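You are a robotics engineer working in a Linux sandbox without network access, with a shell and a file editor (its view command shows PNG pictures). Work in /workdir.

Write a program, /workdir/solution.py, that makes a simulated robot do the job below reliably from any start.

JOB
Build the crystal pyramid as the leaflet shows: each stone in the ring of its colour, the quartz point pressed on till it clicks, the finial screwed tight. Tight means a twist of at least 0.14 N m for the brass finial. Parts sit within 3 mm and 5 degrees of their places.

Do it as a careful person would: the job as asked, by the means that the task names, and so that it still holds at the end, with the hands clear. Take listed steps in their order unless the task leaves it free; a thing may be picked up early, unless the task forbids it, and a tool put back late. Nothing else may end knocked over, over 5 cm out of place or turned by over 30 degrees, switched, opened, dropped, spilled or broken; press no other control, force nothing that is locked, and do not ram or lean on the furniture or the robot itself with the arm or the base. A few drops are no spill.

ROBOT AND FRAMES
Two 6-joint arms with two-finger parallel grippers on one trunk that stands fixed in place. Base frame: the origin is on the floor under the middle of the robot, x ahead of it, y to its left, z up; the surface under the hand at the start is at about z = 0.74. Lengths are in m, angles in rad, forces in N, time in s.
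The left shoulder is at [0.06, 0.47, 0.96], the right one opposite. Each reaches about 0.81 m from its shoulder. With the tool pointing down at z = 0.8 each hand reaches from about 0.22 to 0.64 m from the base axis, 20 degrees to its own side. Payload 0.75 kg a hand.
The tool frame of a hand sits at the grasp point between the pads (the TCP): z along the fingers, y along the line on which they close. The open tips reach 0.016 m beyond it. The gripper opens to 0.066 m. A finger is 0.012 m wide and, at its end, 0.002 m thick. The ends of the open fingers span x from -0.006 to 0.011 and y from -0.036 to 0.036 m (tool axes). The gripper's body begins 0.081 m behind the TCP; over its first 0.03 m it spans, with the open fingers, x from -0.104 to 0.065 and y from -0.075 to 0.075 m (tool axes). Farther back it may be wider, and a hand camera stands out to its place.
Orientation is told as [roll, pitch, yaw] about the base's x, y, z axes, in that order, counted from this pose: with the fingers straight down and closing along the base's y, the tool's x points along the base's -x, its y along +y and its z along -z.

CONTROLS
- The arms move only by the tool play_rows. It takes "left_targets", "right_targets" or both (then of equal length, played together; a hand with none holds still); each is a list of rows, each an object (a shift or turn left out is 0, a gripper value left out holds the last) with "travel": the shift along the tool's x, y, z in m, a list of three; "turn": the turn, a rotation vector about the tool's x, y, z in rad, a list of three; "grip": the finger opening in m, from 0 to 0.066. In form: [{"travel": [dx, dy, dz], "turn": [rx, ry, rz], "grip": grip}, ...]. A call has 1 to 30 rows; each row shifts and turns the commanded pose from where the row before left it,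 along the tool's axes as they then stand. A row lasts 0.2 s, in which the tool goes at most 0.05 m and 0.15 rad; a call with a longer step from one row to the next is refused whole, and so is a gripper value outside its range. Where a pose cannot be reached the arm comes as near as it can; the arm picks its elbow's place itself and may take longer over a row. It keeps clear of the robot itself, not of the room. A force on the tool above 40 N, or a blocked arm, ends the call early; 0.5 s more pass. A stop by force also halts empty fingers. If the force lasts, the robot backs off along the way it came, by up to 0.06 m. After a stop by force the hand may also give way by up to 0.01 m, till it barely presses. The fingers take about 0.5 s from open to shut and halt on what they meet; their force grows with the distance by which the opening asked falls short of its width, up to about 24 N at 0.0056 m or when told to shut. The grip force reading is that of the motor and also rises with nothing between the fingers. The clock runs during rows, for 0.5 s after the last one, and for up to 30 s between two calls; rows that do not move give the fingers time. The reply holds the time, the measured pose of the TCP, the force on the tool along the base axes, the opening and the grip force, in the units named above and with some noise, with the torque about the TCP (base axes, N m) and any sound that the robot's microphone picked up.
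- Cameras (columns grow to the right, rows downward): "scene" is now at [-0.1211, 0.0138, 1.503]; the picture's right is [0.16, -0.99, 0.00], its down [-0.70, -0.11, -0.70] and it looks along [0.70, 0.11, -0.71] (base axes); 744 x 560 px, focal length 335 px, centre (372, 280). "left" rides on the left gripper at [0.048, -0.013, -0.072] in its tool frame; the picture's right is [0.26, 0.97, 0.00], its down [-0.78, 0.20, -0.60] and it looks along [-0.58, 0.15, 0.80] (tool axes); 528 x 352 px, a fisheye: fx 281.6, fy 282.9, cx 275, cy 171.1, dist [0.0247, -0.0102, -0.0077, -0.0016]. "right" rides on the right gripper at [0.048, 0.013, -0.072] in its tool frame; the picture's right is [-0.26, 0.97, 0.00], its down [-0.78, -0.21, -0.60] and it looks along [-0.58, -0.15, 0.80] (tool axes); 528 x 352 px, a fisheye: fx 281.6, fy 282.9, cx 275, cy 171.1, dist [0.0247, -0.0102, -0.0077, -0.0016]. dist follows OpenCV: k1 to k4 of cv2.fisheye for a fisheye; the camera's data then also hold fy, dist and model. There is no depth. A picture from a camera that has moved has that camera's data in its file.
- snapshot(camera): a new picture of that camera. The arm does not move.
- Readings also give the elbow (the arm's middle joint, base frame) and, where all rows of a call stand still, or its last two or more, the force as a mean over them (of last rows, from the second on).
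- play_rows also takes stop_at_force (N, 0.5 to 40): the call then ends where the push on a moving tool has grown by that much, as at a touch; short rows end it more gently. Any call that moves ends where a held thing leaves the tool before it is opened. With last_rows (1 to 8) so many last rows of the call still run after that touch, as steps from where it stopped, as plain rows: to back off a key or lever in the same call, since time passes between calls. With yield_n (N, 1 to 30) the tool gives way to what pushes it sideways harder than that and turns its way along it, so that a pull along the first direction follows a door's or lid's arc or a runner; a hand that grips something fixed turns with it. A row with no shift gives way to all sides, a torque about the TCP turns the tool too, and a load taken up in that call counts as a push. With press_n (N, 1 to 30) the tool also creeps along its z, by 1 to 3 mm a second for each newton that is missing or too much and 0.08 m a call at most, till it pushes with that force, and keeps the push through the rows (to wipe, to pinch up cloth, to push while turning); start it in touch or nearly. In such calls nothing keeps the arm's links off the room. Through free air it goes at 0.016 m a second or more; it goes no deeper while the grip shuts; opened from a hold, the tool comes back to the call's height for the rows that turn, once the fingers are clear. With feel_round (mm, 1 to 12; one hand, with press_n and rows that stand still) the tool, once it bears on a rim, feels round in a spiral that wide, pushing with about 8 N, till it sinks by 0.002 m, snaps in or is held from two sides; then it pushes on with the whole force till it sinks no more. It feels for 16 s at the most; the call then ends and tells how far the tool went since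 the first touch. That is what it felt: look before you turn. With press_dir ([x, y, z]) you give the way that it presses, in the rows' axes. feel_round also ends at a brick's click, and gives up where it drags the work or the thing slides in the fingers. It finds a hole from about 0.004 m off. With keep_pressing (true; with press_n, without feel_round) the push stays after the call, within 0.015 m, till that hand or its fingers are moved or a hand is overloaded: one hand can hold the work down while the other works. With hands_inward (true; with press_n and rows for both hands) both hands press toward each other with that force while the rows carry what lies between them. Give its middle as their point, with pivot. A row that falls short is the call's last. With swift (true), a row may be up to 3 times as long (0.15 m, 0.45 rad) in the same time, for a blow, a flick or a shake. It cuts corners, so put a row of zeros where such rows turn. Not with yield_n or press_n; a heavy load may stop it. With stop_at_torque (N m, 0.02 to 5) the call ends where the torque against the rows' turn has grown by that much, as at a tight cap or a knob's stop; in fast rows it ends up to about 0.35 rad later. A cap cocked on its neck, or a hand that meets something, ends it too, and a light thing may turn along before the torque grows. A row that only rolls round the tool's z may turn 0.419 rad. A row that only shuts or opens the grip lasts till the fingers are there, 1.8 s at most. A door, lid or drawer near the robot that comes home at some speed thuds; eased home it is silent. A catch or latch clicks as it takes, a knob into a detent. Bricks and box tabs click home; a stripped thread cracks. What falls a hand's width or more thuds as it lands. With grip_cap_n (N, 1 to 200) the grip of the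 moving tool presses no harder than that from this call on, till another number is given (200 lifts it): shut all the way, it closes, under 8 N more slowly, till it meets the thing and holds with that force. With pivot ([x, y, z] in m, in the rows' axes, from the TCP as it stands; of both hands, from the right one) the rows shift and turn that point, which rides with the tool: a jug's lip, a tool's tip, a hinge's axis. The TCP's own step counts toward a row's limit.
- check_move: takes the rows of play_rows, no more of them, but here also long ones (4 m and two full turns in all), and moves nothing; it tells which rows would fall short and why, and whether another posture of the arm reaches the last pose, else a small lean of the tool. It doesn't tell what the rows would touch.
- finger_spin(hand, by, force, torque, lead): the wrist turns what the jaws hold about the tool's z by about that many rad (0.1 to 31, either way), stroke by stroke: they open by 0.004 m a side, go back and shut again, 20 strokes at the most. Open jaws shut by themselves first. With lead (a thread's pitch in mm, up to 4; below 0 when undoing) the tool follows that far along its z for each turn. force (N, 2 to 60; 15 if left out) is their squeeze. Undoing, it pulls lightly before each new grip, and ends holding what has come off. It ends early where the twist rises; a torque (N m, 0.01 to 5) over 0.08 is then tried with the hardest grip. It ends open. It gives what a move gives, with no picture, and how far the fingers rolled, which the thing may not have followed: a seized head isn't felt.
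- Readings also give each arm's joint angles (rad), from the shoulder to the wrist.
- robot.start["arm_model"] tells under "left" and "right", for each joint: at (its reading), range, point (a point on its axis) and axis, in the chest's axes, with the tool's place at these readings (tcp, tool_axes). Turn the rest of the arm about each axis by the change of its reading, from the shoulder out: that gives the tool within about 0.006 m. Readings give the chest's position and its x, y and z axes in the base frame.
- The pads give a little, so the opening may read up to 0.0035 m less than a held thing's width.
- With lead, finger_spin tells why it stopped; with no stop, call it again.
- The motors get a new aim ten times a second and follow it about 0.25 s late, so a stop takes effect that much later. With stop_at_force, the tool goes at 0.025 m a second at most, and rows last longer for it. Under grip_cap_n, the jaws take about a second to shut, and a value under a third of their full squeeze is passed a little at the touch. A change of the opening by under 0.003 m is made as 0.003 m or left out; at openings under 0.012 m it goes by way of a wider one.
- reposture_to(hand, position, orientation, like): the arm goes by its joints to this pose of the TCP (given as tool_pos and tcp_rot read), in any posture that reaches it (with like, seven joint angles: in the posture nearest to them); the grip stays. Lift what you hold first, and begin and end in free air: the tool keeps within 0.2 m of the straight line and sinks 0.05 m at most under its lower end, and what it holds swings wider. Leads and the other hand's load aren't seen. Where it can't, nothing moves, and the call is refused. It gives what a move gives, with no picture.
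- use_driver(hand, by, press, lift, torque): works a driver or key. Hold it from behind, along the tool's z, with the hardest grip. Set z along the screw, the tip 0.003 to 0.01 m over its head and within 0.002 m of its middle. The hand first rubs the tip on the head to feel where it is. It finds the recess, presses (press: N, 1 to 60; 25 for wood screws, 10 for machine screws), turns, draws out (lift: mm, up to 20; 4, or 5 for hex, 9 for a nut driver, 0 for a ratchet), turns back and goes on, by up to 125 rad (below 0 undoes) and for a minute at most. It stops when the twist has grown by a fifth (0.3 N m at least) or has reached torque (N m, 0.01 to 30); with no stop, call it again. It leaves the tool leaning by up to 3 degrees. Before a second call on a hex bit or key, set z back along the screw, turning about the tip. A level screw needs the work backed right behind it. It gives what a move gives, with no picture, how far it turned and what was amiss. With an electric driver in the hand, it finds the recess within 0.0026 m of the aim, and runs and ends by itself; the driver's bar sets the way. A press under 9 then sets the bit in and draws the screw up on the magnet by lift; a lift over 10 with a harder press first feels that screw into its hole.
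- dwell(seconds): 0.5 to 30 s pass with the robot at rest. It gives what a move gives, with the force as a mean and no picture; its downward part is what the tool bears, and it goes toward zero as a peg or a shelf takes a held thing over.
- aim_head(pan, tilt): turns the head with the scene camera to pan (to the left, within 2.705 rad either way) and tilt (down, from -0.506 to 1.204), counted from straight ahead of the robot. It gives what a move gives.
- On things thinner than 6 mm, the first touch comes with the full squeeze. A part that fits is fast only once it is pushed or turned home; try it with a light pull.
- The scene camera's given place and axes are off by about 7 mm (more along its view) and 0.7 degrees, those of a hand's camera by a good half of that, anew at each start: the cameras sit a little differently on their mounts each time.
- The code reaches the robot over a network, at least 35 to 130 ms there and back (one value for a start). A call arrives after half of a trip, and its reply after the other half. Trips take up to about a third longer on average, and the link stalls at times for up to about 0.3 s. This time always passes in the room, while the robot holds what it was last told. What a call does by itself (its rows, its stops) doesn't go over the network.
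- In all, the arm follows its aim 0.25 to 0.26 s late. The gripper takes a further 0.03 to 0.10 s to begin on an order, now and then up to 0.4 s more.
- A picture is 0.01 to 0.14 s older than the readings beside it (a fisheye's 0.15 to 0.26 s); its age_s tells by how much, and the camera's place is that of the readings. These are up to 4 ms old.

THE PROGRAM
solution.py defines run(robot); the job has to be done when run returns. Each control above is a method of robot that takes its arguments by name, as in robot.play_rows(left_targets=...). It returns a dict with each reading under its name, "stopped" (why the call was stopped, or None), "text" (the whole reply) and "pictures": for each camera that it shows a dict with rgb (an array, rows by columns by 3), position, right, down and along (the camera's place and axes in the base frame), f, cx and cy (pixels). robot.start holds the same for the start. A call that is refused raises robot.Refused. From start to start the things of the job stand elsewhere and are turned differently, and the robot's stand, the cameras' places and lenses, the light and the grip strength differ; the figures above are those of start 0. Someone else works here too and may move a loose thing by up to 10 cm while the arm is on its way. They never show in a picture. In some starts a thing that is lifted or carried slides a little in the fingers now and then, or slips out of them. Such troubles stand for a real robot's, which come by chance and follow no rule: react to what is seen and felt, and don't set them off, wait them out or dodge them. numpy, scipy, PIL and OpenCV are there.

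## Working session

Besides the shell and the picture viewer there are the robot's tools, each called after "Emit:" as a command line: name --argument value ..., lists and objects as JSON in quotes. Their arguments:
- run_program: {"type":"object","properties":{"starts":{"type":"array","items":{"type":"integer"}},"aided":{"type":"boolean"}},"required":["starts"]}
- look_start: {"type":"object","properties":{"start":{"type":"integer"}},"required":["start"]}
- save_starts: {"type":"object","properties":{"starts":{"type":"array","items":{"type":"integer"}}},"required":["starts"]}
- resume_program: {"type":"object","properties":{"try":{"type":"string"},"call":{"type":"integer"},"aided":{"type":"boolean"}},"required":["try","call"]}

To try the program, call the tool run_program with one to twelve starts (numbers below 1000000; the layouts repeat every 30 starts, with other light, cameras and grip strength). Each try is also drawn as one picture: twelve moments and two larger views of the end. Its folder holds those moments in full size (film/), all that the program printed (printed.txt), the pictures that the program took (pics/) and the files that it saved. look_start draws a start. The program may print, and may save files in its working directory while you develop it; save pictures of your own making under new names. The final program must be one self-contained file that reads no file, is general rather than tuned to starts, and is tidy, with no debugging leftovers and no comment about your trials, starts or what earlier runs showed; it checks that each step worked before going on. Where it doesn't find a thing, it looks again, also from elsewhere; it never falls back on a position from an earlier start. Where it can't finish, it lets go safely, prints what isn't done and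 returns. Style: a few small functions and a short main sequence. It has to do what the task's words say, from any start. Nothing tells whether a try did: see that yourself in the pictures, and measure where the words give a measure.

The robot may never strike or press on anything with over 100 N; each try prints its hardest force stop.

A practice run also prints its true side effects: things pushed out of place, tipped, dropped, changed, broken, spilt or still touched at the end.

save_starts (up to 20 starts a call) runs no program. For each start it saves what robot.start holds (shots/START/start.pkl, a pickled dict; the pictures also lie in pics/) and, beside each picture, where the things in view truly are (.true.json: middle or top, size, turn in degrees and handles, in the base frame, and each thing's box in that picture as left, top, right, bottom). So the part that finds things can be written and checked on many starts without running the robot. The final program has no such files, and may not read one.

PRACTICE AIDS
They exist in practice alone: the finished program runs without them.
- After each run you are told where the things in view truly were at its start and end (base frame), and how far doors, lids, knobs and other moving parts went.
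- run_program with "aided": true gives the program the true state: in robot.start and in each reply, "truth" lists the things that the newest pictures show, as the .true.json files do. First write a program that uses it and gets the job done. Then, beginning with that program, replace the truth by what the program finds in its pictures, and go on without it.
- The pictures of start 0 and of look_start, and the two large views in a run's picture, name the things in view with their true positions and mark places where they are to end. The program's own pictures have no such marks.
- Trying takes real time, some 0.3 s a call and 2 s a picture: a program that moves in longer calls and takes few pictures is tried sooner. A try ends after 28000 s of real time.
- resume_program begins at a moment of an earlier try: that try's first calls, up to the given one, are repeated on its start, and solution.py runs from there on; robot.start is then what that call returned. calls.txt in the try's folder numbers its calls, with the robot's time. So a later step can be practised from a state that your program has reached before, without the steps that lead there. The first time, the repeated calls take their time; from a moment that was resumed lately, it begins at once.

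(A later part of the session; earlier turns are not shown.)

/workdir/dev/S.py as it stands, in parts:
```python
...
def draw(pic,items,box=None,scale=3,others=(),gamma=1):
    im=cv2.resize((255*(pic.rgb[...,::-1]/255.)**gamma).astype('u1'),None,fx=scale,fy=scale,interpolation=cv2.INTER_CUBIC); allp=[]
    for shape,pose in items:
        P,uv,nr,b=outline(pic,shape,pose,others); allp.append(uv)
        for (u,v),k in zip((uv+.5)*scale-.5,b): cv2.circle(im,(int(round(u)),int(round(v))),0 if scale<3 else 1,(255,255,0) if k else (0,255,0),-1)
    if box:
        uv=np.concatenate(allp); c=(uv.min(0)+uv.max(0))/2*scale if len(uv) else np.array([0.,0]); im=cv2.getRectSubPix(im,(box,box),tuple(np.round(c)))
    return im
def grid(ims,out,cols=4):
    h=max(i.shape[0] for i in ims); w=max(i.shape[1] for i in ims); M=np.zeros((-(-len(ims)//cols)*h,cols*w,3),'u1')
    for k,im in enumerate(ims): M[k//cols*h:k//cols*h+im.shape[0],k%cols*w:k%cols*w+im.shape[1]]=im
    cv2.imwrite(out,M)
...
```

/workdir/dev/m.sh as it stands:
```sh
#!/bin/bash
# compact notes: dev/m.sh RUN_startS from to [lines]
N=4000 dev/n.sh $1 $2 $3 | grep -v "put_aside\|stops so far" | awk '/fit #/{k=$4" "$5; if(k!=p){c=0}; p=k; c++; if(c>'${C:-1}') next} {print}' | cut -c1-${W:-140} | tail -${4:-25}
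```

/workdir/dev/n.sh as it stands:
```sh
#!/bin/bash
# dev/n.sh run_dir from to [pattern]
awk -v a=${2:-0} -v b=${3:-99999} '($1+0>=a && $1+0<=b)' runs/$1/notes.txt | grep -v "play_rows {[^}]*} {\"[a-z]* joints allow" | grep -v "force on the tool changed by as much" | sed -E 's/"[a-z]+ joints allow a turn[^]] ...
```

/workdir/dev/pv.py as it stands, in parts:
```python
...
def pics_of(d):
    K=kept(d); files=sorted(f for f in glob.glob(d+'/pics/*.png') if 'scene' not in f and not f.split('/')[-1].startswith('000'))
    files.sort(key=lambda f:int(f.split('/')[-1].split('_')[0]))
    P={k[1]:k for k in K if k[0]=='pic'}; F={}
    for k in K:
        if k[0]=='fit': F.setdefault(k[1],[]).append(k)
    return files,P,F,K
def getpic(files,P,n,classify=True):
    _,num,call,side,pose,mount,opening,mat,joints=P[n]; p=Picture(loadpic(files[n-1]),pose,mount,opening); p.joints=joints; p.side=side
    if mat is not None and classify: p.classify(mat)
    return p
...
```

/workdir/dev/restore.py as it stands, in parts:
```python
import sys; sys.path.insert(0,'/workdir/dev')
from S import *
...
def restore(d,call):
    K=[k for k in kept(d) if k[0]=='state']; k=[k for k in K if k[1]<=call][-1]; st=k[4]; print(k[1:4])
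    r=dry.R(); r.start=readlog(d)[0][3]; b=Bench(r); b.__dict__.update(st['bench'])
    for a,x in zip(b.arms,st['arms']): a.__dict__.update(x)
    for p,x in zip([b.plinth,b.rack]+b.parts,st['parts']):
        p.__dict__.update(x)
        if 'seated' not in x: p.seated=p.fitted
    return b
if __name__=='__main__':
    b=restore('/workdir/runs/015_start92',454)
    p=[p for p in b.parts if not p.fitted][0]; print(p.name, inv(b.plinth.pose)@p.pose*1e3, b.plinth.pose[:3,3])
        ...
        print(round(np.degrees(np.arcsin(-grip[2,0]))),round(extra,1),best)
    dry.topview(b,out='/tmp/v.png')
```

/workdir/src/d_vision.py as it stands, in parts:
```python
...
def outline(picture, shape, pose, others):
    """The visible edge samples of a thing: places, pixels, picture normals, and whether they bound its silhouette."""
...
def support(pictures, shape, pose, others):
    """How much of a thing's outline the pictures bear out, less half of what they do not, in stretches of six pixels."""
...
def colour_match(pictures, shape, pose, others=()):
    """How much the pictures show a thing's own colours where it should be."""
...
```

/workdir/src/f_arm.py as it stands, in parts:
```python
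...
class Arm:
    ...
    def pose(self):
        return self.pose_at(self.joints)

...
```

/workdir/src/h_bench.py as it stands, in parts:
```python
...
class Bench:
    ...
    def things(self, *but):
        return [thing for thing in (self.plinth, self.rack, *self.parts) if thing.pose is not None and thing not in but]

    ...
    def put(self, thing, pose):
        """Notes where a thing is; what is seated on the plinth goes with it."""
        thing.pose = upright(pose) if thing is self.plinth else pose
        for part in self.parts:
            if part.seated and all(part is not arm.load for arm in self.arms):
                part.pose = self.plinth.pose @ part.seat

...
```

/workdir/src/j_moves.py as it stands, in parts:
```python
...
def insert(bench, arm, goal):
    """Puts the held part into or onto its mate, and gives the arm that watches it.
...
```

Emit:
run_program --starts '[139,149,127,180,181,182,185,159,163,166,170,178]'

```text
start 139: the program ran to its end; ended at 1237 s after 490 calls; force stops 0; side effects: none; picture: runs/019_start139/film.png
truly, at the start (base frame, m): walnut plinth middle [0.486, 0.03, 0.753], turned -102.0 degrees; tall copper post middle [0.532, 0.365, 0.803], turned -90.0 degrees; tall copper post middle [0.532, 0.325, 0.803], turned -90.0 degrees; tall copper post middle [0.532, 0.285, 0.803], turned -90.0 degrees; tall copper post middle [0.532, 0.245, 0.803], turned -90.0 degrees; short copper post middle [0.488, 0.345, 0.778], turned -90.0 degrees; short copper post middle [0.488, 0.305, 0.778], turned -90.0 degrees; short copper post middle [0.488, 0.265, 0.778], turned -90.0 degrees; short copper post middle [0.488, 0.225, 0.778], turned -90.0 degrees; brass spindle middle [0.532, 0.205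, 0.776], turned -90.0 degrees; black spiral disc middle [0.395, -0.148, 0.745], turned -18.0 degrees; copper coil middle [0.357, -0.275, 0.752], turned 40.0 degrees; purple stone middle [0.429, 0.282, 0.755], turned -94.0 degrees; green stone middle [0.279, 0.232, 0.755], turned -25.0 degrees; blue stone middle [0.338, 0.101, 0.755], turned -87.0 degrees; pink stone middle [0.235, 0.295, 0.755], turned 153.0 degrees
truly, at the end (base frame, m): walnut plinth middle [0.336, 0.103, 0.753], turned -89.0 degrees; tall copper post middle [0.532, 0.365, 0.803], turned -90.0 degrees; tall copper post middle [0.532, 0.325, 0.803], turned -90.0 degrees; tall copper post middle [0.532, 0.285, 0.803], turned -90.0 degrees; tall copper post middle [0.532, 0.245, 0.803], turned -90.0 degrees; short copper post middle [0.488, 0.345, 0.778], turned -90.0 degrees; short copper post middle [0.488, 0.305, 0.778], turned -90.0 degrees; short copper post middle [0.488, 0.265, 0.778], turned -90.0 degrees; short copper post middle [0.488, 0.225, 0.778], turned -90.0 degrees; brass spindle middle [0.336, 0.103, 0.78], turned -122.0 degrees; black spiral disc middle [0.336, 0.103, 0.771], turned 60.0 degrees; copper coil middle [0.341, -0.368, 0.752], turned 40.0 degrees; purple stone middle [0.429, 0.282, 0.755], turned -94.0 degrees; green stone middle [0.279, 0.232, 0.755], turned -25.0 degrees; blue stone middle [0.337, 0.274, 0.755], turned 78.0 degrees; pink stone middle [0.235, 0.295, 0.755], turned 153.0 degrees
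Trouble: the coil has moved.
Trouble: the coil is not in the fingers.
Trouble: the coil is not in the fingers.
Trouble: the coil is not where it was.
Trouble: the coil is not in the fingers.
Trouble: the coil is not in the fingers.
Trouble: the coil is not in the fingers.
Trouble: the fingers do not get down to the coil.
Trouble: the coil cannot be reached.
Trouble: the coil cannot be reached.
Not done: coil, quartz point, tall post, tall post, tall post, tall post, blue stone, pink stone, purple stone, green stone, short post, short post, short post, short post, tie frame, pyramid frame, finial.

start 149: the program ran to its end; ended at 1986 s after 1007 calls; force stops 0; side effects: none; picture: runs/019_start149/film.png
truly, at the start (base frame, m): walnut plinth middle [0.573, 0.108, 0.753], turned -134.0 degrees; tall copper post middle [0.632, 0.465, 0.803], turned -90.0 degrees; tall copper post middle [0.632, 0.425, 0.803], turned -90.0 degrees; tall copper post middle [0.632, 0.385, 0.803], turned -90.0 degrees; tall copper post middle [0.632, 0.345, 0.803], turned -90.0 degrees; short copper post middle [0.588, 0.445, 0.778], turned -90.0 degrees; short copper post middle [0.588, 0.405, 0.778], turned -90.0 degrees; short copper post middle [0.588, 0.365, 0.778], turned -90.0 degrees; short copper post middle [0.588, 0.325, 0.778], turned -90.0 degrees; brass spindle middle [0.632, 0.305, 0.776], turned -90.0 degrees; black spiral disc middle [0.392, 0.319, 0.745], turned 57.0 degrees; copper coil middle [0.583, -0.146, 0.752], turned -51.0 degrees; purple stone middle [0.348, 0.232, 0.755], turned -54.0 degrees; green stone middle [0.492, 0.367, 0.755], turned 132.0 degrees; blue stone middle [0.471, 0.287, 0.755], turned 113.0 degrees;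 pink stone middle [0.532, 0.539, 0.755], turned 117.0 degrees
truly, at the end (base frame, m): walnut plinth middle [0.464, 0.196, 0.753], turned -134.0 degrees; tall copper post middle [0.465, 0.14, 0.806], turned 160.0 degrees; tall copper post middle [0.407, 0.195, 0.806], turned -103.0 degrees; tall copper post middle [0.462, 0.253, 0.806], turned 123.0 degrees; tall copper post middle [0.52, 0.197, 0.806], turned -151.0 degrees; short copper post middle [0.465, 0.094, 0.781], turned -146.0 degrees; short copper post middle [0.362, 0.195, 0.781], turned -10.0 degrees; short copper post middle [0.462, 0.298, 0.781], turned 130.0 degrees; short copper post middle [0.565, 0.197, 0.781], turned -146.0 degrees; black spiral disc middle [0.463, 0.196, 0.771], turned -167.0 degrees; copper coil middle [0.463, 0.196, 0.788], turned 29.0 degrees; purple stone middle [0.421, 0.239, 0.772], turned -54.0 degrees; green stone middle [0.421, 0.153, 0.772], turned -90.0 degrees; blue stone middle [0.506, 0.155, 0.772], turned 120.0 degrees; pink stone middle [0.505, 0.239, 0.772], turned 42.0 degrees; copper tie frame middle [0.463, 0.196, 0.806], turned -134.0 degrees
Trouble: the purple stone has moved.
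Trouble: the tie frame has slipped out of the fingers.
The pyramid is built.

start 127: the program ran to its end; ended at 2643 s after 1145 calls; force stops 0; side effects: none; picture: runs/019_start127/film.png
truly, at the start (base frame, m): walnut plinth middle [0.392, 0.057, 0.753], turned -92.0 degrees; tall copper post middle [0.482, 0.365, 0.803], turned -90.0 degrees; tall copper post middle [0.482, 0.325, 0.803], turned -90.0 degrees; tall copper post middle [0.482, 0.285, 0.803], turned -90.0 degrees; tall copper post middle [0.482, 0.245, 0.803], turned -90.0 degrees; short copper post middle [0.438, 0.345, 0.778], turned -90.0 degrees; short copper post middle [0.438, 0.305, 0.778], turned -90.0 degrees; short copper post middle [0.438, 0.265, 0.778], turned -90.0 degrees; short copper post middle [0.438, 0.225, 0.778], turned -90.0 degrees; brass spindle middle [0.482, 0.205, 0.776], turned -90.0 degrees; black spiral disc middle [0.215, 0.173, 0.745], turned 24.0 degrees; copper coil middle [0.396, 0.233, 0.752], turned -96.0 degrees; purple stone middle [0.552, 0.064, 0.755], turned 78.0 degrees; green stone middle [0.541, 0.244, 0.755], turned 164.0 degrees; blue stone middle [0.292, 0.266, 0.755], turned -77.0 degrees; pink stone middle [0.406, 0.464, 0.755], turned -128.0 degrees
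truly, at the end (base frame, m): walnut plinth middle [0.302, 0.115, 0.753], turned -89.0 degrees; tall copper post middle [0.342, 0.075, 0.806], turned 41.0 degrees; tall copper post middle [0.262, 0.074, 0.806], turned -134.0 degrees; tall copper post middle [0.261, 0.154, 0.806], turned 152.0 degrees; tall copper post middle [0.341, 0.155, 0.806], turned 47.0 degrees; short copper post middle [0.375, 0.044, 0.781], turned 57.0 degrees; short copper post middle [0.231, 0.041, 0.781], turned 15.0 degrees; short copper post middle [0.228, 0.185, 0.781], turned -13.0 degrees; short copper post middle [0.372, 0.188, 0.781], turned -134.0 degrees; black spiral disc middle [0.302, 0.114, 0.771], turned -105.0 degrees; copper coil middle [0.301, 0.114, 0.788], turned 100.0 degrees; purple stone middle [0.24, 0.109, 0.774], turned 118.0 degrees; green stone middle [0.303, 0.055, 0.772], turned -43.0 degrees; blue stone middle [0.361, 0.116, 0.772], turned -104.0 degrees; pink stone middle [0.3, 0.175, 0.772], turned -131.0 degrees; copper tie frame middle [0.556, -0.218, 0.746], turned 90.0 degrees
Trouble: the purple stone has slipped out of the fingers.
Trouble: the short post is not to be seen.
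Trouble: the short post is not to be seen.
Trouble: the short post is not to be seen.
Trouble: the short post is not to be seen.
Trouble: the short post is not to be seen.
Trouble: the short post is not to be seen.
Trouble: the short post is not to be seen.
Trouble: the short post is not to be seen.
Trouble: the short post is not to be seen.
Trouble: the short post is not to be seen.
Not done: short post, tie frame, pyramid frame, finial.

start 180: the program ran to its end; ended at 1726 s after 884 calls; force stops 0; side effects: none; picture: runs/019_start180/film.png
truly, at the start (base frame, m): walnut plinth middle [0.395, 0.044, 0.753], turned -90.0 degrees; tall copper post middle [0.482, 0.365, 0.803], turned -90.0 degrees; tall copper post middle [0.482, 0.325, 0.803], turned -90.0 degrees; tall copper post middle [0.482, 0.285, 0.803], turned -90.0 degrees; tall copper post middle [0.482, 0.245, 0.803], turned -90.0 degrees; short copper post middle [0.438, 0.345, 0.778], turned -90.0 degrees; short copper post middle [0.438, 0.305, 0.778], turned -90.0 degrees; short copper post middle [0.438, 0.265, 0.778], turned -90.0 degrees; short copper post middle [0.438, 0.225, 0.778], turned -90.0 degrees; brass spindle middle [0.482, 0.205, 0.776], turned -90.0 degrees; black spiral disc middle [0.246, 0.113, 0.745], turned 10.0 degrees; copper coil middle [0.522, 0.162, 0.752], turned 11.0 degrees; purple stone middle [0.698, 0.287, 0.755], turned 57.0 degrees; green stone middle [0.519, 0.069, 0.755], turned 62.0 degrees; blue stone middle [0.213, 0.204, 0.755], turned -116.0 degrees; pink stone middle [0.255, 0.377, 0.755], turned 172.0 degrees
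truly, at the end (base frame, m): walnut plinth middle [0.349, 0.072, 0.753], turned -87.0 degrees; tall copper post middle [0.391, 0.035, 0.806], turned -9.0 degrees; tall copper post middle [0.311, 0.03, 0.806], turned -121.0 degrees; tall copper post middle [0.307, 0.11, 0.806], turned 127.0 degrees; tall copper post middle [0.387, 0.115, 0.806], turned 37.0 degrees; short copper post middle [0.424, 0.004, 0.781], turned 138.0 degrees; short copper post middle [0.28, -0.003, 0.781], turned 47.0 degrees; short copper post middle [0.274, 0.141, 0.781], turned -41.0 degrees; short copper post middle [0.418, 0.147, 0.781], turned -132.0 degrees; black spiral disc middle [0.349, 0.072, 0.771], turned 12.0 degrees; copper coil middle [0.35, 0.072, 0.788], turned -62.0 degrees; purple stone middle [0.289, 0.07, 0.772], turned -60.0 degrees; green stone middle [0.352, 0.013, 0.772], turned -177.0 degrees; blue stone middle [0.409, 0.075, 0.772], turned -114.0 degrees; pink stone middle [0.346, 0.133, 0.772], turned -139.0 degrees; copper tie frame middle [0.349, 0.072, 0.806], turned -87.0 degrees
Trouble: the purple stone sits askew in the fingers.
The pyramid is built.

start 181: the program ran to its end; ended at 2319 s after 1142 calls; force stops 0; side effects: none; picture: runs/019_start181/film.png
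truly, at the start (base frame, m): walnut plinth middle [0.474, -0.032, 0.753], turned -89.0 degrees; tall copper post middle [0.582, 0.315, 0.803], turned -90.0 degrees; tall copper post middle [0.582, 0.275, 0.803], turned -90.0 degrees; tall copper post middle [0.582, 0.235, 0.803], turned -90.0 degrees; tall copper post middle [0.582, 0.195, 0.803], turned -90.0 degrees; short copper post middle [0.538, 0.295, 0.778], turned -90.0 degrees; short copper post middle [0.538, 0.255, 0.778], turned -90.0 degrees; short copper post middle [0.538, 0.215, 0.778], turned -90.0 degrees; short copper post middle [0.538, 0.175, 0.778], turned -90.0 degrees; brass spindle middle [0.582, 0.155, 0.776], turned -90.0 degrees; black spiral disc middle [0.603, -0.246, 0.745], turned -92.0 degrees; copper coil middle [0.619, 0.073, 0.752], turned 79.0 degrees; purple stone middle [0.306, 0.049, 0.755], turned -135.0 degrees; green stone middle [0.61, -0.184, 0.755], turned 7.0 degrees; blue stone middle [0.38, 0.099, 0.755], turned -74.0 degrees; pink stone middle [0.477, 0.266, 0.755], turned 166.0 degrees
truly, at the end (base frame, m): walnut plinth middle [0.38, 0.14, 0.753], turned -91.0 degrees; tall copper post middle [0.419, 0.099, 0.806], turned 112.0 degrees; tall copper post middle [0.339, 0.1, 0.806], turned 40.0 degrees; tall copper post middle [0.34, 0.18, 0.806], turned 146.0 degrees; tall copper post middle [0.42, 0.179, 0.806], turned 50.0 degrees; short copper post middle [0.451, 0.066, 0.781], turned 179.0 degrees; short copper post middle [0.306, 0.069, 0.781], turned 33.0 degrees; short copper post middle [0.309, 0.213, 0.781], turned -46.0 degrees; short copper post middle [0.453, 0.211, 0.781], turned -136.0 degrees; black spiral disc middle [0.38, 0.14, 0.771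], turned -82.0 degrees; copper coil middle [0.38, 0.14, 0.788], turned 168.0 degrees; purple stone middle [0.32, 0.14, 0.772], turned -105.0 degrees; green stone middle [0.379, 0.079, 0.772], turned 68.0 degrees; blue stone middle [0.439, 0.139, 0.772], turned 111.0 degrees; pink stone middle [0.38, 0.199, 0.772], turned -15.0 degrees; copper tie frame middle [0.38, 0.14, 0.806], turned -1.0 degrees
Trouble: the tall post sits askew in the fingers.
Trouble: the blue stone has moved.
Trouble: the tie frame has slipped out of the fingers.
Trouble: the tie frame has slipped out of the fingers.
The pyramid is built.

start 182: the program ran to its end; ended at 1827 s after 973 calls; force stops 0; side effects: none; picture: runs/019_start182/film.png
truly, at the start (base frame, m): walnut plinth middle [0.492, 0.095, 0.753], turned -92.0 degrees; tall copper post middle [0.632, 0.415, 0.803], turned -90.0 degrees; tall copper post middle [0.632, 0.375, 0.803], turned -90.0 degrees; tall copper post middle [0.632, 0.335, 0.803], turned -90.0 degrees; tall copper post middle [0.632, 0.295, 0.803], turned -90.0 degrees; short copper post middle [0.588, 0.395, 0.778], turned -90.0 degrees; short copper post middle [0.588, 0.355, 0.778], turned -90.0 degrees; short copper post middle [0.588, 0.315, 0.778], turned -90.0 degrees; short copper post middle [0.588, 0.275, 0.778], turned -90.0 degrees; brass spindle middle [0.632, 0.255, 0.776], turned -90.0 degrees; black spiral disc middle [0.718, 0.259, 0.745], turned 171.0 degrees; copper coil middle [0.333, -0.098, 0.752], turned 55.0 degrees; purple stone middle [0.463, 0.326, 0.755], turned -139.0 degrees; green stone middle [0.663, 0.167, 0.755], turned -63.0 degrees; blue stone middle [0.522, 0.284, 0.755], turned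 -138.0 degrees; pink stone middle [0.466, 0.242, 0.755], turned 60.0 degrees
truly, at the end (base frame, m): walnut plinth middle [0.428, 0.156, 0.753], turned -93.0 degrees; tall copper post middle [0.466, 0.114, 0.806], turned 164.0 degrees; tall copper post middle [0.386, 0.118, 0.806], turned -105.0 degrees; tall copper post middle [0.39, 0.198, 0.806], turned 161.0 degrees; tall copper post middle [0.47, 0.194, 0.806], turned -14.0 degrees; short copper post middle [0.495, 0.08, 0.781], turned -108.0 degrees; short copper post middle [0.352, 0.088, 0.781], turned -93.0 degrees; short copper post middle [0.36, 0.232, 0.781], turned -48.0 degrees; short copper post middle [0.504, 0.224, 0.781], turned 132.0 degrees; black spiral disc middle [0.428, 0.155, 0.771], turned -118.0 degrees; copper coil middle [0.428, 0.156, 0.788], turned 5.0 degrees; purple stone middle [0.368, 0.159, 0.772], turned -37.0 degrees; green stone middle [0.424, 0.096, 0.772], turned -141.0 degrees; blue stone middle [0.487, 0.153, 0.772], turned -50.0 degrees; pink stone middle [0.431, 0.216, 0.772], turned -153.0 degrees; copper tie frame middle [0.428, 0.156, 0.806], turned 87.0 degrees
Trouble: the finial has slipped out of the fingers.
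The pyramid is built.

start 185: the program ran to its end; ended at 2055 s after 1005 calls; force stops 0; side effects: none; picture: runs/019_start185/film.png
truly, at the start (base frame, m): walnut plinth middle [0.436, 0.034, 0.753], turned 168.0 degrees; tall copper post middle [0.532, 0.365, 0.803], turned -90.0 degrees; tall copper post middle [0.532, 0.325, 0.803], turned -90.0 degrees; tall copper post middle [0.532, 0.285, 0.803], turned -90.0 degrees; tall copper post middle [0.532, 0.245, 0.803], turned -90.0 degrees; short copper post middle [0.488, 0.345, 0.778], turned -90.0 degrees; short copper post middle [0.488, 0.305, 0.778], turned -90.0 degrees; short copper post middle [0.488, 0.265, 0.778], turned -90.0 degrees; short copper post middle [0.488, 0.225, 0.778], turned -90.0 degrees; brass spindle middle [0.532, 0.205, 0.776], turned -90.0 degrees; black spiral disc middle [0.391, 0.267, 0.745], turned 8.0 degrees; copper coil middle [0.279, 0.057, 0.752], turned 142.0 degrees; purple stone middle [0.461, 0.489, 0.755], turned -95.0 degrees; green stone middle [0.595, 0.106, 0.755], turned 129.0 degrees; blue stone middle [0.363, 0.432, 0.755], turned -30.0 degrees; pink stone middle [0.324, 0.201, 0.755], turned 172.0 degrees
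truly, at the end (base frame, m): walnut plinth middle [0.344, 0.12, 0.753], turned -179.0 degrees; tall copper post middle [0.305, 0.079, 0.806], turned -84.0 degrees; tall copper post middle [0.303, 0.159, 0.806], turned 147.0 degrees; tall copper post middle [0.383, 0.162, 0.806], turned 57.0 degrees; tall copper post middle [0.385, 0.082, 0.806], turned -22.0 degrees; short copper post middle [0.274, 0.047, 0.781], turned -58.0 degrees; short copper post middle [0.27, 0.19, 0.781], turned -52.0 degrees; short copper post middle [0.414, 0.194, 0.781], turned -133.0 degrees; short copper post middle [0.417, 0.05, 0.781], turned 148.0 degrees; black spiral disc middle [0.344, 0.12, 0.771], turned 145.0 degrees; copper coil middle [0.344, 0.12, 0.788], turned -6.0 degrees; purple stone middle [0.331, 0.161, 0.776], turned 138.0 degrees; green stone middle [0.285, 0.119, 0.772], turned 162.0 degrees; blue stone middle [0.345, 0.061, 0.772], turned -160.0 degrees; pink stone middle [0.404, 0.122, 0.772], turned -140.0 degrees; copper tie frame middle [0.344, 0.12, 0.806], turned 91.0 degrees
Trouble: the blue stone has moved.
Trouble: the purple stone is not in the fingers.
Trouble: the purple stone is not in the fingers.
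Trouble: the purple stone is not in the fingers.
Trouble: the purple stone is not in the fingers.
Trouble: the purple stone is not in the fingers.
The pyramid is built.

start 159: the program ran to its end; ended at 3756 s after 1816 calls; force stops 2, the hardest at 44 N; side effects: py finial on the floor; picture: runs/019_start159/film.png
truly, at the start (base frame, m): walnut plinth middle [0.377, 0.219, 0.753], turned -175.0 degrees; tall copper post middle [0.582, 0.365, 0.803], turned -90.0 degrees; tall copper post middle [0.582, 0.325, 0.803], turned -90.0 degrees; tall copper post middle [0.582, 0.285, 0.803], turned -90.0 degrees; tall copper post middle [0.582, 0.245, 0.803], turned -90.0 degrees; short copper post middle [0.538, 0.345, 0.778], turned -90.0 degrees; short copper post middle [0.538, 0.305, 0.778], turned -90.0 degrees; short copper post middle [0.538, 0.265, 0.778], turned -90.0 degrees; short copper post middle [0.538, 0.225, 0.778], turned -90.0 degrees; brass spindle middle [0.582, 0.205, 0.776], turned -90.0 degrees; black spiral disc middle [0.582, -0.042, 0.745], turned 99.0 degrees; copper coil middle [0.574, 0.09, 0.752], turned -6.0 degrees; purple stone middle [0.619, 0.108, 0.755], turned 39.0 degrees; green stone middle [0.337, 0.353, 0.755], turned 47.0 degrees; blue stone middle [0.639, 0.237, 0.755], turned -100.0 degrees; pink stone middle [0.489, -0.075, 0.755], turned -122.0 degrees
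truly, at the end (base frame, m): walnut plinth middle [0.377, 0.219, 0.753], turned -175.0 degrees; tall copper post middle [0.34, 0.176, 0.806], turned -74.0 degrees; tall copper post middle [0.333, 0.256, 0.806], turned 151.0 degrees; tall copper post middle [0.413, 0.262, 0.806], turned 84.0 degrees; tall copper post middle [0.42, 0.183, 0.806], turned -74.0 degrees; short copper post middle [0.311, 0.141, 0.781], turned 107.0 degrees; short copper post middle [0.299, 0.285, 0.781], turned -29.0 degrees; short copper post middle [0.442, 0.297, 0.781], turned -131.0 degrees; short copper post middle [0.454, 0.154, 0.781], turned 110.0 degrees; black spiral disc middle [0.376, 0.219, 0.771], turned 13.0 degrees; copper coil middle [0.376, 0.219, 0.788], turned -107.0 degrees; purple stone middle [0.371, 0.279, 0.772], turned -16.0 degrees; green stone middle [0.317, 0.214, 0.772], turned 157.0 degrees; blue stone middle [0.381, 0.16, 0.772], turned -7.0 degrees; pink stone middle [0.436, 0.224, 0.772], turned 167.0 degrees; copper tie frame middle [0.377, 0.219, 0.806], turned -85.0 degrees
Trouble: the tie frame has slipped out of the fingers.
Trouble: the finial has slipped out of the fingers.
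Trouble: the finial is not to be seen.
Trouble: the finial is not to be seen.
Trouble: the finial is not to be seen.
Trouble: the finial is not to be seen.
Trouble: the finial is not to be seen.
Trouble: the finial is not to be seen.
Trouble: the pyramid frame does not sit right.
Trouble: the pyramid frame has slipped out of the fingers.
Trouble: the finial is not to be seen.
Not done: finial.

start 163: the program ran to its end; ended at 1445 s after 741 calls; force stops 0; side effects: none; picture: runs/019_start163/film.png
truly, at the start (base frame, m): walnut plinth middle [0.493, 0.02, 0.753], turned -65.0 degrees; tall copper post middle [0.532, 0.365, 0.803], turned -90.0 degrees; tall copper post middle [0.532, 0.325, 0.803], turned -90.0 degrees; tall copper post middle [0.532, 0.285, 0.803], turned -90.0 degrees; tall copper post middle [0.532, 0.245, 0.803], turned -90.0 degrees; short copper post middle [0.488, 0.345, 0.778], turned -90.0 degrees; short copper post middle [0.488, 0.305, 0.778], turned -90.0 degrees; short copper post middle [0.488, 0.265, 0.778], turned -90.0 degrees; short copper post middle [0.488, 0.225, 0.778], turned -90.0 degrees; brass spindle middle [0.532, 0.205, 0.776], turned -90.0 degrees; black spiral disc middle [0.394, 0.247, 0.745], turned -124.0 degrees; copper coil middle [0.316, 0.211, 0.752], turned 168.0 degrees; purple stone middle [0.294, 0.071, 0.755], turned -54.0 degrees; green stone middle [0.301, 0.398, 0.755], turned -22.0 degrees; blue stone middle [0.529, 0.458, 0.755], turned -178.0 degrees; pink stone middle [0.377, 0.453, 0.755], turned -44.0 degrees
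truly, at the end (base frame, m): walnut plinth middle [0.349, 0.084, 0.753], turned -89.0 degrees; tall copper post middle [0.39, 0.045, 0.806], turned 24.0 degrees; tall copper post middle [0.31, 0.043, 0.806], turned -128.0 degrees; tall copper post middle [0.308, 0.123, 0.806], turned 147.0 degrees; tall copper post middle [0.388, 0.125, 0.806], turned 41.0 degrees; short copper post middle [0.422, 0.014, 0.781], turned -178.0 degrees; short copper post middle [0.278, 0.011, 0.781], turned 45.0 degrees; short copper post middle [0.275, 0.155, 0.781], turned -45.0 degrees; short copper post middle [0.419, 0.158, 0.781], turned -134.0 degrees; black spiral disc middle [0.349, 0.084, 0.771], turned -107.0 degrees; copper coil middle [0.349, 0.084, 0.788], turned -40.0 degrees; purple stone middle [0.289, 0.083, 0.772], turned -158.0 degrees; green stone middle [0.349, 0.025, 0.772], turned 100.0 degrees; blue stone middle [0.41, 0.085, 0.772], turned -162.0 degrees; pink stone middle [0.347, 0.144, 0.772], turned -27.0 degrees; copper tie frame middle [0.349, 0.084, 0.806], turned 1.0 degrees
The pyramid is built.

start 166: the program ran to its end; ended at 3469 s after 1577 calls; force stops 0; side effects: none; picture: runs/019_start166/film.png
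truly, at the start (base frame, m): walnut plinth middle [0.532, -0.034, 0.753], turned 5.0 degrees; tall copper post middle [0.582, 0.315, 0.803], turned -90.0 degrees; tall copper post middle [0.582, 0.275, 0.803], turned -90.0 degrees; tall copper post middle [0.582, 0.235, 0.803], turned -90.0 degrees; tall copper post middle [0.582, 0.195, 0.803], turned -90.0 degrees; short copper post middle [0.538, 0.295, 0.778], turned -90.0 degrees; short copper post middle [0.538, 0.255, 0.778], turned -90.0 degrees; short copper post middle [0.538, 0.215, 0.778], turned -90.0 degrees; short copper post middle [0.538, 0.175, 0.778], turned -90.0 degrees; brass spindle middle [0.582, 0.155, 0.776], turned -90.0 degrees; black spiral disc middle [0.305, 0.027, 0.745], turned 152.0 degrees; copper coil middle [0.401, 0.051, 0.752], turned 117.0 degrees; purple stone middle [0.491, 0.149, 0.755], turned 11.0 degrees; green stone middle [0.333, 0.266, 0.755], turned -122.0 degrees; blue stone middle [0.404, 0.359, 0.755], turned -148.0 degrees; pink stone middle [0.644, 0.202, 0.755], turned -12.0 degrees
truly, at the end (base frame, m): walnut plinth middle [0.383, 0.138, 0.753], turned 0.0 degrees; tall copper post middle [0.423, 0.178, 0.806], turned 124.0 degrees; tall copper post middle [0.421, 0.101, 0.807], turned -33.0 degrees; tall copper post middle [0.341, 0.097, 0.807], turned -124.0 degrees; tall copper post middle [0.341, 0.181, 0.807], turned 134.0 degrees; short copper post middle [0.311, 0.067, 0.781], turned 43.0 degrees; short copper post middle [0.311, 0.21, 0.781], turned -45.0 degrees; black spiral disc middle [0.382, 0.139, 0.771], turned -6.0 degrees; purple stone middle [0.383, 0.078, 0.772], turned -74.0 degrees; green stone middle [0.444, 0.138, 0.772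], turned -136.0 degrees; pink stone middle [0.324, 0.138, 0.772], turned 18.0 degrees; copper tie frame middle [0.383, 0.139, 0.806], turned 0.0 degrees; pointed copper roof middle [0.373, 0.145, 0.881], turned 6.0 degrees; quartz point middle [0.381, 0.139, 0.825], turned -167.0 degrees; blue plug middle [0.481, -0.68, 0.744], turned -90.0 degrees
Trouble: the purple stone has slipped out of the fingers.
Trouble: the tie frame has slipped out of the fingers.
Trouble: the tie frame has slipped out of the fingers.
Trouble: the finial is not to be seen.
Trouble: the finial is not to be seen.
Trouble: the finial is not to be seen.
Trouble: the finial is not to be seen.
Trouble: the finial is not to be seen.
Trouble: the finial is not to be seen.
Trouble: the finial is not to be seen.
Trouble: the finial is not to be seen.
Trouble: the finial is not to be seen.
Trouble: the finial is not to be seen.
Not done: finial.

start 170: the program ran to its end; ended at 1694 s after 880 calls; force stops 0; side effects: none; picture: runs/019_start170/film.png
truly, at the start (base frame, m): walnut plinth middle [0.531, 0.012, 0.753], turned 82.0 degrees; tall copper post middle [0.582, 0.365, 0.803], turned -90.0 degrees; tall copper post middle [0.582, 0.325, 0.803], turned -90.0 degrees; tall copper post middle [0.582, 0.285, 0.803], turned -90.0 degrees; tall copper post middle [0.582, 0.245, 0.803], turned -90.0 degrees; short copper post middle [0.538, 0.345, 0.778], turned -90.0 degrees; short copper post middle [0.538, 0.305, 0.778], turned -90.0 degrees; short copper post middle [0.538, 0.265, 0.778], turned -90.0 degrees; short copper post middle [0.538, 0.225, 0.778], turned -90.0 degrees; brass spindle middle [0.582, 0.205, 0.776], turned -90.0 degrees; black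 spiral disc middle [0.438, 0.181, 0.745], turned -12.0 degrees; copper coil middle [0.387, -0.056, 0.752], turned -75.0 degrees; purple stone middle [0.354, 0.111, 0.755], turned -34.0 degrees; green stone middle [0.582, 0.428, 0.755], turned -166.0 degrees; blue stone middle [0.338, 0.412, 0.755], turned -176.0 degrees; pink stone middle [0.33, 0.221, 0.755], turned -50.0 degrees
truly, at the end (base frame, m): walnut plinth middle [0.383, 0.204, 0.753], turned 90.0 degrees; tall copper post middle [0.343, 0.243, 0.806], turned -170.0 degrees; tall copper post middle [0.423, 0.244, 0.806], turned 66.0 degrees; tall copper post middle [0.424, 0.164, 0.806], turned -85.0 degrees; tall copper post middle [0.344, 0.163, 0.806], turned -141.0 degrees; short copper post middle [0.311, 0.275, 0.781], turned 14.0 degrees; short copper post middle [0.455, 0.276, 0.781], turned -136.0 degrees; short copper post middle [0.456, 0.132, 0.781], turned 102.0 degrees; short copper post middle [0.312, 0.131, 0.781], turned 43.0 degrees; black spiral disc middle [0.383, 0.203, 0.771], turned -27.0 degrees; copper coil middle [0.383, 0.204, 0.788], turned 105.0 degrees; purple stone middle [0.444, 0.204, 0.772], turned -94.0 degrees; green stone middle [0.384, 0.263, 0.772], turned 164.0 degrees; blue stone middle [0.323, 0.204, 0.772], turned 125.0 degrees; pink stone middle [0.383, 0.143, 0.772], turned 131.0 degrees; copper tie frame middle [0.383, 0.203, 0.806], turned -90.0 degrees
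The pyramid is built.

start 178: the program ran to its end; ended at 432 s after 207 calls; force stops 0; side effects: none; picture: runs/019_start178/film.png
truly, at the start (base frame, m): walnut plinth middle [0.513, -0.081, 0.753], turned 84.0 degrees; tall copper post middle [0.632, 0.315, 0.803], turned -90.0 degrees; tall copper post middle [0.632, 0.275, 0.803], turned -90.0 degrees; tall copper post middle [0.632, 0.235, 0.803], turned -90.0 degrees; tall copper post middle [0.632, 0.195, 0.803], turned -90.0 degrees; short copper post middle [0.588, 0.295, 0.778], turned -90.0 degrees; short copper post middle [0.588, 0.255, 0.778], turned -90.0 degrees; short copper post middle [0.588, 0.215, 0.778], turned -90.0 degrees; short copper post middle [0.588, 0.175, 0.778], turned -90.0 degrees; brass spindle middle [0.632, 0.155, 0.776], turned -90.0 degrees; black spiral disc middle [0.37, 0.071, 0.745], turned -111.0 degrees; copper coil middle [0.441, 0.175, 0.752], turned -4.0 degrees; purple stone middle [0.501, 0.187, 0.755], turned 176.0 degrees; green stone middle [0.366, -0.142, 0.755], turned 6.0 degrees; blue stone middle [0.497, 0.264, 0.755], turned -111.0 degrees; pink stone middle [0.718, 0.151, 0.755], turned 54.0 degrees
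truly, at the end (base frame, m): walnut plinth middle [0.429, 0.091, 0.753], turned 78.0 degrees; tall copper post middle [0.632, 0.315, 0.803], turned -90.0 degrees; tall copper post middle [0.632, 0.275, 0.803], turned -90.0 degrees; tall copper post middle [0.632, 0.235, 0.803], turned -90.0 degrees; tall copper post middle [0.632, 0.195, 0.803], turned -90.0 degrees; short copper post middle [0.588, 0.295, 0.778], turned -90.0 degrees; short copper post middle [0.588, 0.255, 0.778], turned -90.0 degrees; short copper post middle [0.588, 0.215, 0.778], turned -90.0 degrees; short copper post middle [0.588, 0.175, 0.778], turned -90.0 degrees; brass spindle middle [0.632, 0.155, 0.776], turned -90.0 degrees; black spiral disc middle [0.49, 0.425, 0.745], turned -81.0 degrees; copper coil middle [0.419, 0.439, 0.752], turned 145.0 degrees; purple stone middle [0.551, 0.39, 0.755], turned 161.0 degrees; green stone middle [0.366, -0.142, 0.755], turned 6.0 degrees; blue stone middle [0.43, 0.391, 0.755], turned -96.0 degrees; pink stone middle [0.718, 0.151, 0.755], turned 54.0 degrees
Trouble: the plinth has slipped out of the fingers.
y(guess, thing.shape.skin)
                                                                      ~~~~~^^^^^^^^^^^^^^^^^^^^^^^^^
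  File "solution.py", line 67, in carry
    return points @ pose[:3, :3].T + pose[:3, 3]
                    ~~~~^^^^^^^^
TypeError: 'NoneType' object is not subscriptable
```

```bash
cd /workdir; grep -n "TROUBLE" runs/019_start139/notes.txt | cut -c1-110; C=1 dev/m.sh 019_start139 150 260 60
```

```text
329: 169   368    TROUBLE the coil has moved
353: 219   510     TROUBLE the coil is not in the fingers
372: 258   611     TROUBLE the coil is not in the fingers
387: 288   698     TROUBLE the coil is not where it was
406: 325   790     TROUBLE the coil is not in the fingers
422: 363   891     TROUBLE the coil is not in the fingers
441: 401   990     TROUBLE the coil is not in the fingers
457: 436  1085     TROUBLE the fingers do not get down to the coil
473: 463  1146    TROUBLE the coil cannot be reached
489: 489  1221    TROUBLE the coil cannot be reached
 150 331 insert right [341 105 766] 
 153 336 fit #43 PLINTH q0.95 c0.86 [-1.1 -0.1 0.3 -0.6 0.6 4.7]
 153 336 fit #43 DISC q0.86 c0.95 [0.4 -0.2 -0.4 5.5 8.9 -0.1]
 155 338 fit #44 PLINTH q0.95 c0.93 [-0.5 1.3 -0.1 2.3 -0.3 -2.8]
 155 338 fit #44 DISC q0.84 c0.95 [0.4 -0.2 -0.3 2.9 4.3 -0.1]
 157 341 touch [-0.3 -0.6 -2.6] z 69.29 [-1.4 -5.4 0.3]
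 158 345 touch MET [1.4 -1.4 5.2] z 26.1 [-1.2 -3.9 1.3]
 162 349 fit #45 PLINTH q0.96 c0.88 [1. -1.8 0.5 -0.7 0.1 -3.3]
 162 349 fit #45 DISC q0.84 c0.90 [0.2 0.1 0.3 0.9 7.6 0. ]
 162 349 check_seat disc FITTED [0.2 0.1 0.3 1.3 7.7 0. ]
 162 349 fit_part coil 
 162 349 seating coil ideal plan(2.0 left 0)
 162 349 seating coil plan(4.5 right 30)
 162 349 pick right coil [-2 4 24] [360 -273 740]
 169 368 fit #46 COIL q0.00 c0.00 [0. 0. 0. 0. -0. -0.]
 169 368 search coil 0.82@[350 -330 739]
 169 368 TROUBLE the coil has moved
 169 368 take_stock 
 169 368 look_around 
 190 421 inspect 
 196 437 fit #57 PLINTH q0.95 c0.90 [1.2 -0. -0.2 1.1 -0.2 1. ]
 196 437 look_for coil 
 196 437 inspect 
 203 463 fit #60 PLINTH q0.96 c0.91 [0.2 0. 0.1 1.3 -0.4 0.1]
 203 463 fit #60 COIL q0.41 c0.42 [-0.5 0.5 -0.3 -4.7 -5.6 -0. ]
 203 463 check_seat coil NONE 
 203 463 search coil 0.40@[339 -381 750]L 0.16@[280 -588 749]L
 207 485 fit #62 COIL q0.64 c0.71 [2.1 -1.3 5.2 -47.6 -38.2 -10.4]
 207 485 resting coil plan(6.2 left 20)
 207 485 ferry coil 
 207 485 resting coil plan(6.2 left 20)
 207 485 pick left coil [1 -2 25] [336 109 769]
 213 502 fit #63 COIL q0.55 c0.88 [1.4 -2.4 -1.8 0.6 -1.5 2.2]
 216 507 touch [0.5 0.5 1. ] z 45.37 [0.1 0.2 0.9]
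 217 508 touch MET [1.2 -0.7 2.3] z 41.68 [-0.7 1.5 2.6]
 218 510 grip 10.6
 219 510 TROUBLE the coil is not in the fingers
 219 510 take_stock 
 219 510 look_around 
 241 564 inspect 
 247 580 fit #74 PLINTH q0.96 c0.90 [0.7 -0.4 -0.2 1.7 -0.5 2.5]
 247 580 resting coil plan(6.1 left -30)
 247 580 ferry coil 
 247 580 resting coil plan(6.1 left -30)
 247 580 pick left coil [4 -7 22] [337 106 769]
 251 601 fit #75 COIL q0.56 c0.56 [0.7 0.3 -0.1 1.4 -3.6 5.5]
 251 601 search coil 0.01@[211 61 769] 0.00@[235 78 769]
 254 606 touch [0.1 0.4 -0.6] z 43.65 [0. 0.6 0.6]
 255 607 touch [0.4 0.5 2.3] z 41.61 [-1. 2.3 7.4]
 256 608 touch [0.8 -0.1 2.2] z 41.52 [-1.9 3. 11.9]
 257 608 grip 4.0
 258 611 TROUBLE the coil is not in the fingers
 258 611 take_stock 
 258 611 look_around 
```

```bash
cd /workdir && grep -n "TROUBLE" runs/019_start127/notes.txt | cut -c1-110 | head -4; n=$(grep -m1 "TROUBLE" runs/019_start127/notes.txt | awk '{print $1}'); grep -v " fit #\| touch \| grip " runs/019_start127/notes.txt | awk -v n=$n '$1>=n-12' | cut -c1-150 | head -90
```

```text
507: 407   808    TROUBLE the purple stone has slipped out of the fingers
1135: 601  1177   TROUBLE the short post is not to be seen
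1170: 662  1332   TROUBLE the short post is not to be seen
1205: 724  1490   TROUBLE the short post is not to be seen
 403   799   insert left [246 116 756] 
 407   808    > play_rows {} {'stopped': 'stopped in row 6 (left hand): the held thing left the tool; the commanded pose is now the measured one', 'st
 407   808    TROUBLE the purple stone has slipped out of the fingers
 407   808  put_aside left 
 407   808  put_aside right 
 407   808  take_stock 
 407   808   look_around 
 428   854   inspect 
 434   869   look_for purple stone 
 434   869    inspect 
 440   887     check_seat purple stone FITTED [ -0.8  -1.    0.6   9.  -15.8  -0. ]
 440   887   check_seat pink stone FITTED [-0.1 -0.2  1.   5.4  1.7  0. ]
 440   887   check_seat blue stone FITTED [-0.3 -0.1  1.4  1.  -2.6  0. ]
 440   887   check_seat tall post FITTED [ 0.3 -0.2  0.1  2.7  0.3 -0. ]
 440   887   check_seat tall post FITTED [ 0.1 -0.2  0.3  3.5 -0.8 -0. ]
 440   887   check_seat tall post FITTED [-0.  -0.9  0.3 -0.4 -0.8  0. ]
 440   887   check_seat tall post FITTED [ 0.4 -0.1  0.1  9.6 -3.8  0. ]
 440   887   check_seat quartz point FITTED [-0.2 -0.2  1.4  0.9 -3.5 -0. ]
 440   887  fit_part green stone 
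 440   887   seating green stone ideal plan(3.3 right 30)
 440   887   seating green stone  plan(5.4 left 0)
 440   887   pick left green stone [-2  0 32] [546 245 740]
 451   914   insert left [306  56 756] 
 466   941   check_seat green stone FITTED [  0.6   0.8   0.3 -10.6   4.    0. ]
 466   941  fit_part short post 
 466   941   seating short post ideal plan(0.9 left 10)
 466   941   seating short post  plan(1.5 left 0)
 466   941   pick left short post [ 0 -2 44] [443 225 746]
 477   966   insert left [376 189 750] 
 492   986   check_seat short post FITTED [ 0.1  0.3 -0.1 -0.8  3.6  0. ]
 492   986  fit_part short post 
 492   986   seating short post ideal plan(2.0 left 0)
 492   986   seating short post  plan(2.6 left 0)
 492   986   pick left short post [ 0 -2 44] [443 265 746]
 504  1004   insert left [232 186 750] 
 519  1029   check_seat short post FITTED [-0.2 -0.6 -0.1 -2.3 -5.8 -0. ]
 519  1029  fit_part short post 
 519  1029   seating short post ideal plan(1.9 left 0)
 519  1029   seating short post  plan(2.5 left 0)
 519  1029   pick left short post [ 0 -2 44] [443 305 746]
 531  1052   insert left [234  42 750] 
 543  1072    check_landing left 
 552  1089    check_landing left 
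 565  1110   check_seat short post FITTED [-0.1  0.2 -0.1 -1.1  3.7  0. ]
 565  1110  fit_part short post 
 565  1110   seating short post ideal plan(1.7 left 0)
 565  1110   seating short post  plan(2.2 left 0)
 565  1110   pick left short post [ 2  0 44] [443 345 746]
 577  1132   insert left [379  45 750] 
 585  1149    search plinth  0.02@[300 110 740] 0.00@[291  -7 740] 0.00@[342 153 740] 0.00@[307  77 740]
 594  1162   check_seat short post FITTED [ 0.2  0.3 -0.   2.9 -0.6 -0. ]
 594  1162  inspect 
 601  1177   check_seat quartz point FITTED [ 0.1 -0.3  0.9 -3.  -1.7  0. ]
 601  1177   check_seat tall post FITTED [-0.1  0.   0.8  2.1  1.  -0. ]
 601  1177   check_seat tall post FITTED [ 0.2 -0.9  0.6 -2.   0.4 -0. ]
 601  1177   check_seat tall post FITTED [-0.2  0.1  0.9 -1.9 -0.1 -0. ]
 601  1177   check_seat tall post FITTED [-0.3  0.6  1.5 -1.1 -4.8 -0. ]
 601  1177   check_seat blue stone FITTED [-0.5  0.4  1.3  0.  -4.8  0. ]
 601  1177   check_seat pink stone FITTED [ 0.  -1.6  0.9  9.4  3.8  0. ]
 601  1177   check_seat purple stone FITTED [-0.7 -0.9  1.5  6.8 -2.9 -0. ]
 601  1177   check_seat green stone FITTED [-0.   0.2  0.3  0.9 -4.5  0. ]
 601  1177   check_seat short post FITTED [-0.7 -0.2  0.5 -3.3 11.8 -0. ]
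 601  1177   check_seat short post FITTED [ 0.8 -1.5 -0.2 10.6 -7.2 -0. ]
 601  1177   check_seat short post FITTED [  0.   -0.1   0.1   1.9 -10.4   0. ]
 601  1177   check_seat short post NONE 
 601  1177  fit_part short post 
 601  1177   TROUBLE the short post is not to be seen
 601  1177  put_aside left 
 601  1177  put_aside right 
 601  1177  take_stock 
 601  1177   look_around 
 620  1228   inspect 
 626  1244   look_for short post 
 626  1244    inspect 
 632  1260     check_seat short post NONE 
 632  1260    search short post  0.72@[ 262 -542  745]L 0.62@[ 301 -518  745]L 0.61@[ 328 -508  745]L 0.54@[ 374 -517  744]L
 662  1332   check_seat short post FITTED [-0.1  0.5  0.1 -2.9 -4.8  0. ]
 662  1332   check_seat short post FITTED [ 0.3  0.3 -0.1 12.6  8.7  0. ]
 662  1332   check_seat short post FITTED [ 0.6 -0.  -0.3 -1.3 -3.5  0. ]
 662  1332   check_seat green stone FITTED [-0.3  0.1  0.1  0.  -6.6 -0. ]
 662  1332   check_seat purple stone FITTED [ -1.1  -0.2   0.5   2.6 -11.8  -0. ]
 662  1332   check_seat pink stone FITTED [-0.1  0.5  0.7  1.7 -0.6  0. ]
 662  1332   check_seat blue stone FITTED [-0.1  0.4  0.5 -0.4 -2.   0. ]
 662  1332   check_seat tall post FITTED [ 0.3 -0.4  0.1  1.1  0.2  0. ]
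 662  1332   check_seat tall post FITTED [-0.4  0.  -0.4  6.5  0.9 -0. ]
 662  1332   check_seat tall post FITTED [ 0.   0.2 -0.3  8.1 -6.3  0. ]
 662  1332   check_seat tall post FITTED [ 0.4  0.  -0.1  3.6  0.2  0. ]
 662  1332   check_seat quartz point FITTED [-0.  -0.3  0.3  0.3 -9.6  0. ]
 662  1332  fit_part short post 
 662  1332   TROUBLE the short post is not to be seen
```

```bash
cd /workdir && grep " fit #" runs/019_start127/notes.txt | awk '$1==601 || $1==440' | grep "SHORT\|purple" | awk '$1==440 && NR<=4 || $1==601' | tail -26 | cut -c1-110; cat > dev/seatv.py <<'EOF'
"""seatv.py RUN call name index n1 n2 n3 [box scale]: draws the seat and the fitted pose of a part"""
import sys; sys.path.insert(0,'/workdir/dev')
from pv import *
import restore as RS
d='/workdir/runs/'+sys.argv[1]; files,P,F,K=pics_of(d); b=RS.restore(d,int(sys.argv[2])); part=[p for p in b.parts if p.name.startswith(sys.argv[3])][int(sys.argv[4])]
ns=[int(a) for a in sys.argv[5:] if '=' not in a]; opts=dict(a.split('=') for a in sys.argv[5:] if '=' in a); ims=[]; pics=[]
for n in ns:
    p=getpic(files,P,n); pl=[f for f in F[n] if f[2]=='PLINTH']; p.pose=F[n][-1][6]; pics.append(p)
    if pl: b.put(b.plinth,pl[-1][4])
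seat=b.plinth.pose@part.seat; others=b.things(part)
for p in pics: ims.append(draw(p,[(part.shape,seat)],int(opts.get('box',400)),float(opts.get('s',4)),others,0.8)); print('match %.2f'%colour_match([p],part.shape,seat,others),'support',support([p],part.shape,seat,others),len(outline(p,part.shape,seat,others)[0]))
grid(ims,'/tmp/v.png',int(opts.get('c',3)))
EOF

```

```text
 601  1177   fit #130 purple q0.70 c0.97 [  0.9  -1.8  -1.6 221.9  56.3 -69. ]
 601  1177   fit #130 purple q0.76 c0.97 [ -0.6  -1.2  -1.  141.1  16.5 -20.9]
 601  1177   fit #130 SHORT_POST q0.85 c0.97 [-0.7 -0.2  0.5 -3.3 11.8 -0. ]
 601  1177   fit #130 SHORT_POST q0.85 c0.97 [-0.6 -0.3  0.5 -4.  11.3  0. ]
 601  1177   fit #130 SHORT_POST q0.73 c0.93 [ 0.8 -1.5 -0.2 10.6 -7.2 -0. ]
 601  1177   fit #130 SHORT_POST q0.72 c0.93 [ 0.8 -1.5 -0.1 12.6 -6.9  0. ]
 601  1177   fit #130 SHORT_POST q0.62 c0.94 [  1.   -0.8  -1.5 -27.8 -48.3   4.1]
 601  1177   fit #130 SHORT_POST q0.63 c0.94 [  1.3  -0.9  -1.1  -3.1 -99.8   4.1]
 601  1177   fit #130 SHORT_POST q0.62 c0.94 [  1.3  -1.   -0.9  46.9 -93.7   0.6]
 601  1177   fit #130 SHORT_POST q0.66 c0.92 [  0.8  -1.1  -0.7  83.7 -30.3   0.6]
 601  1177   fit #130 SHORT_POST q0.68 c0.91 [ 0.3 -1.1 -1.2 75.3 52.5  2.5]
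 601  1177   fit #130 SHORT_POST q0.63 c0.94 [ -0.1  -0.8  -0.9  68.2 105.6  -2.7]
 601  1177   fit #130 SHORT_POST q0.60 c0.91 [ 0.  -0.6 -1.1 27.1 93.7 -7.4]
 601  1177   fit #130 SHORT_POST q0.60 c0.90 [ 0.6 -0.6 -0.8 -8.7 25.1 -2.4]
 601  1177   fit #130 SHORT_POST q0.43 c0.88 [  0.6  -0.1   0.1 -59.4 -77.1  14.5]
 601  1177   fit #130 SHORT_POST q0.49 c0.94 [   1.5   -0.5   -0.2  -25.7 -227.8   19.5]
 601  1177   fit #130 SHORT_POST q0.62 c0.95 [   1.3   -1.2    0.9   66.  -224.2   -7.7]
 601  1177   fit #130 SHORT_POST q0.67 c0.92 [  0.6  -1.7   2.  157.9 -53.8   3.6]
 601  1177   fit #130 SHORT_POST q0.62 c0.89 [  0.   -1.4   0.1 159.6 148.9  23.6]
 601  1177   fit #130 SHORT_POST q0.64 c0.84 [ -0.   -0.9   0.2 119.5 248.6  -6.8]
 601  1177   fit #130 SHORT_POST q0.59 c0.76 [  0.8  -0.2   0.2  29.  180.1 -29. ]
 601  1177   fit #130 SHORT_POST q0.51 c0.79 [  0.4  -0.3  -1.  -47.3  66.7 -12.9]
 601  1177   fit #130 SHORT_POST q0.80 c0.94 [  0.   -0.1   0.1   1.9 -10.4   0. ]
 601  1177   fit #130 SHORT_POST q0.80 c0.94 [  0.   -0.1   0.1   1.8 -10.    0. ]
 601  1177   fit #130 SHORT_POST q0.83 c0.00 [-0.8 -0.3  0.2 -0.1  4.9 -0. ]
 601  1177   fit #130 SHORT_POST q0.81 c0.00 [-0.8 -0.3  0.2 -0.1  5.2 -0. ]
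```

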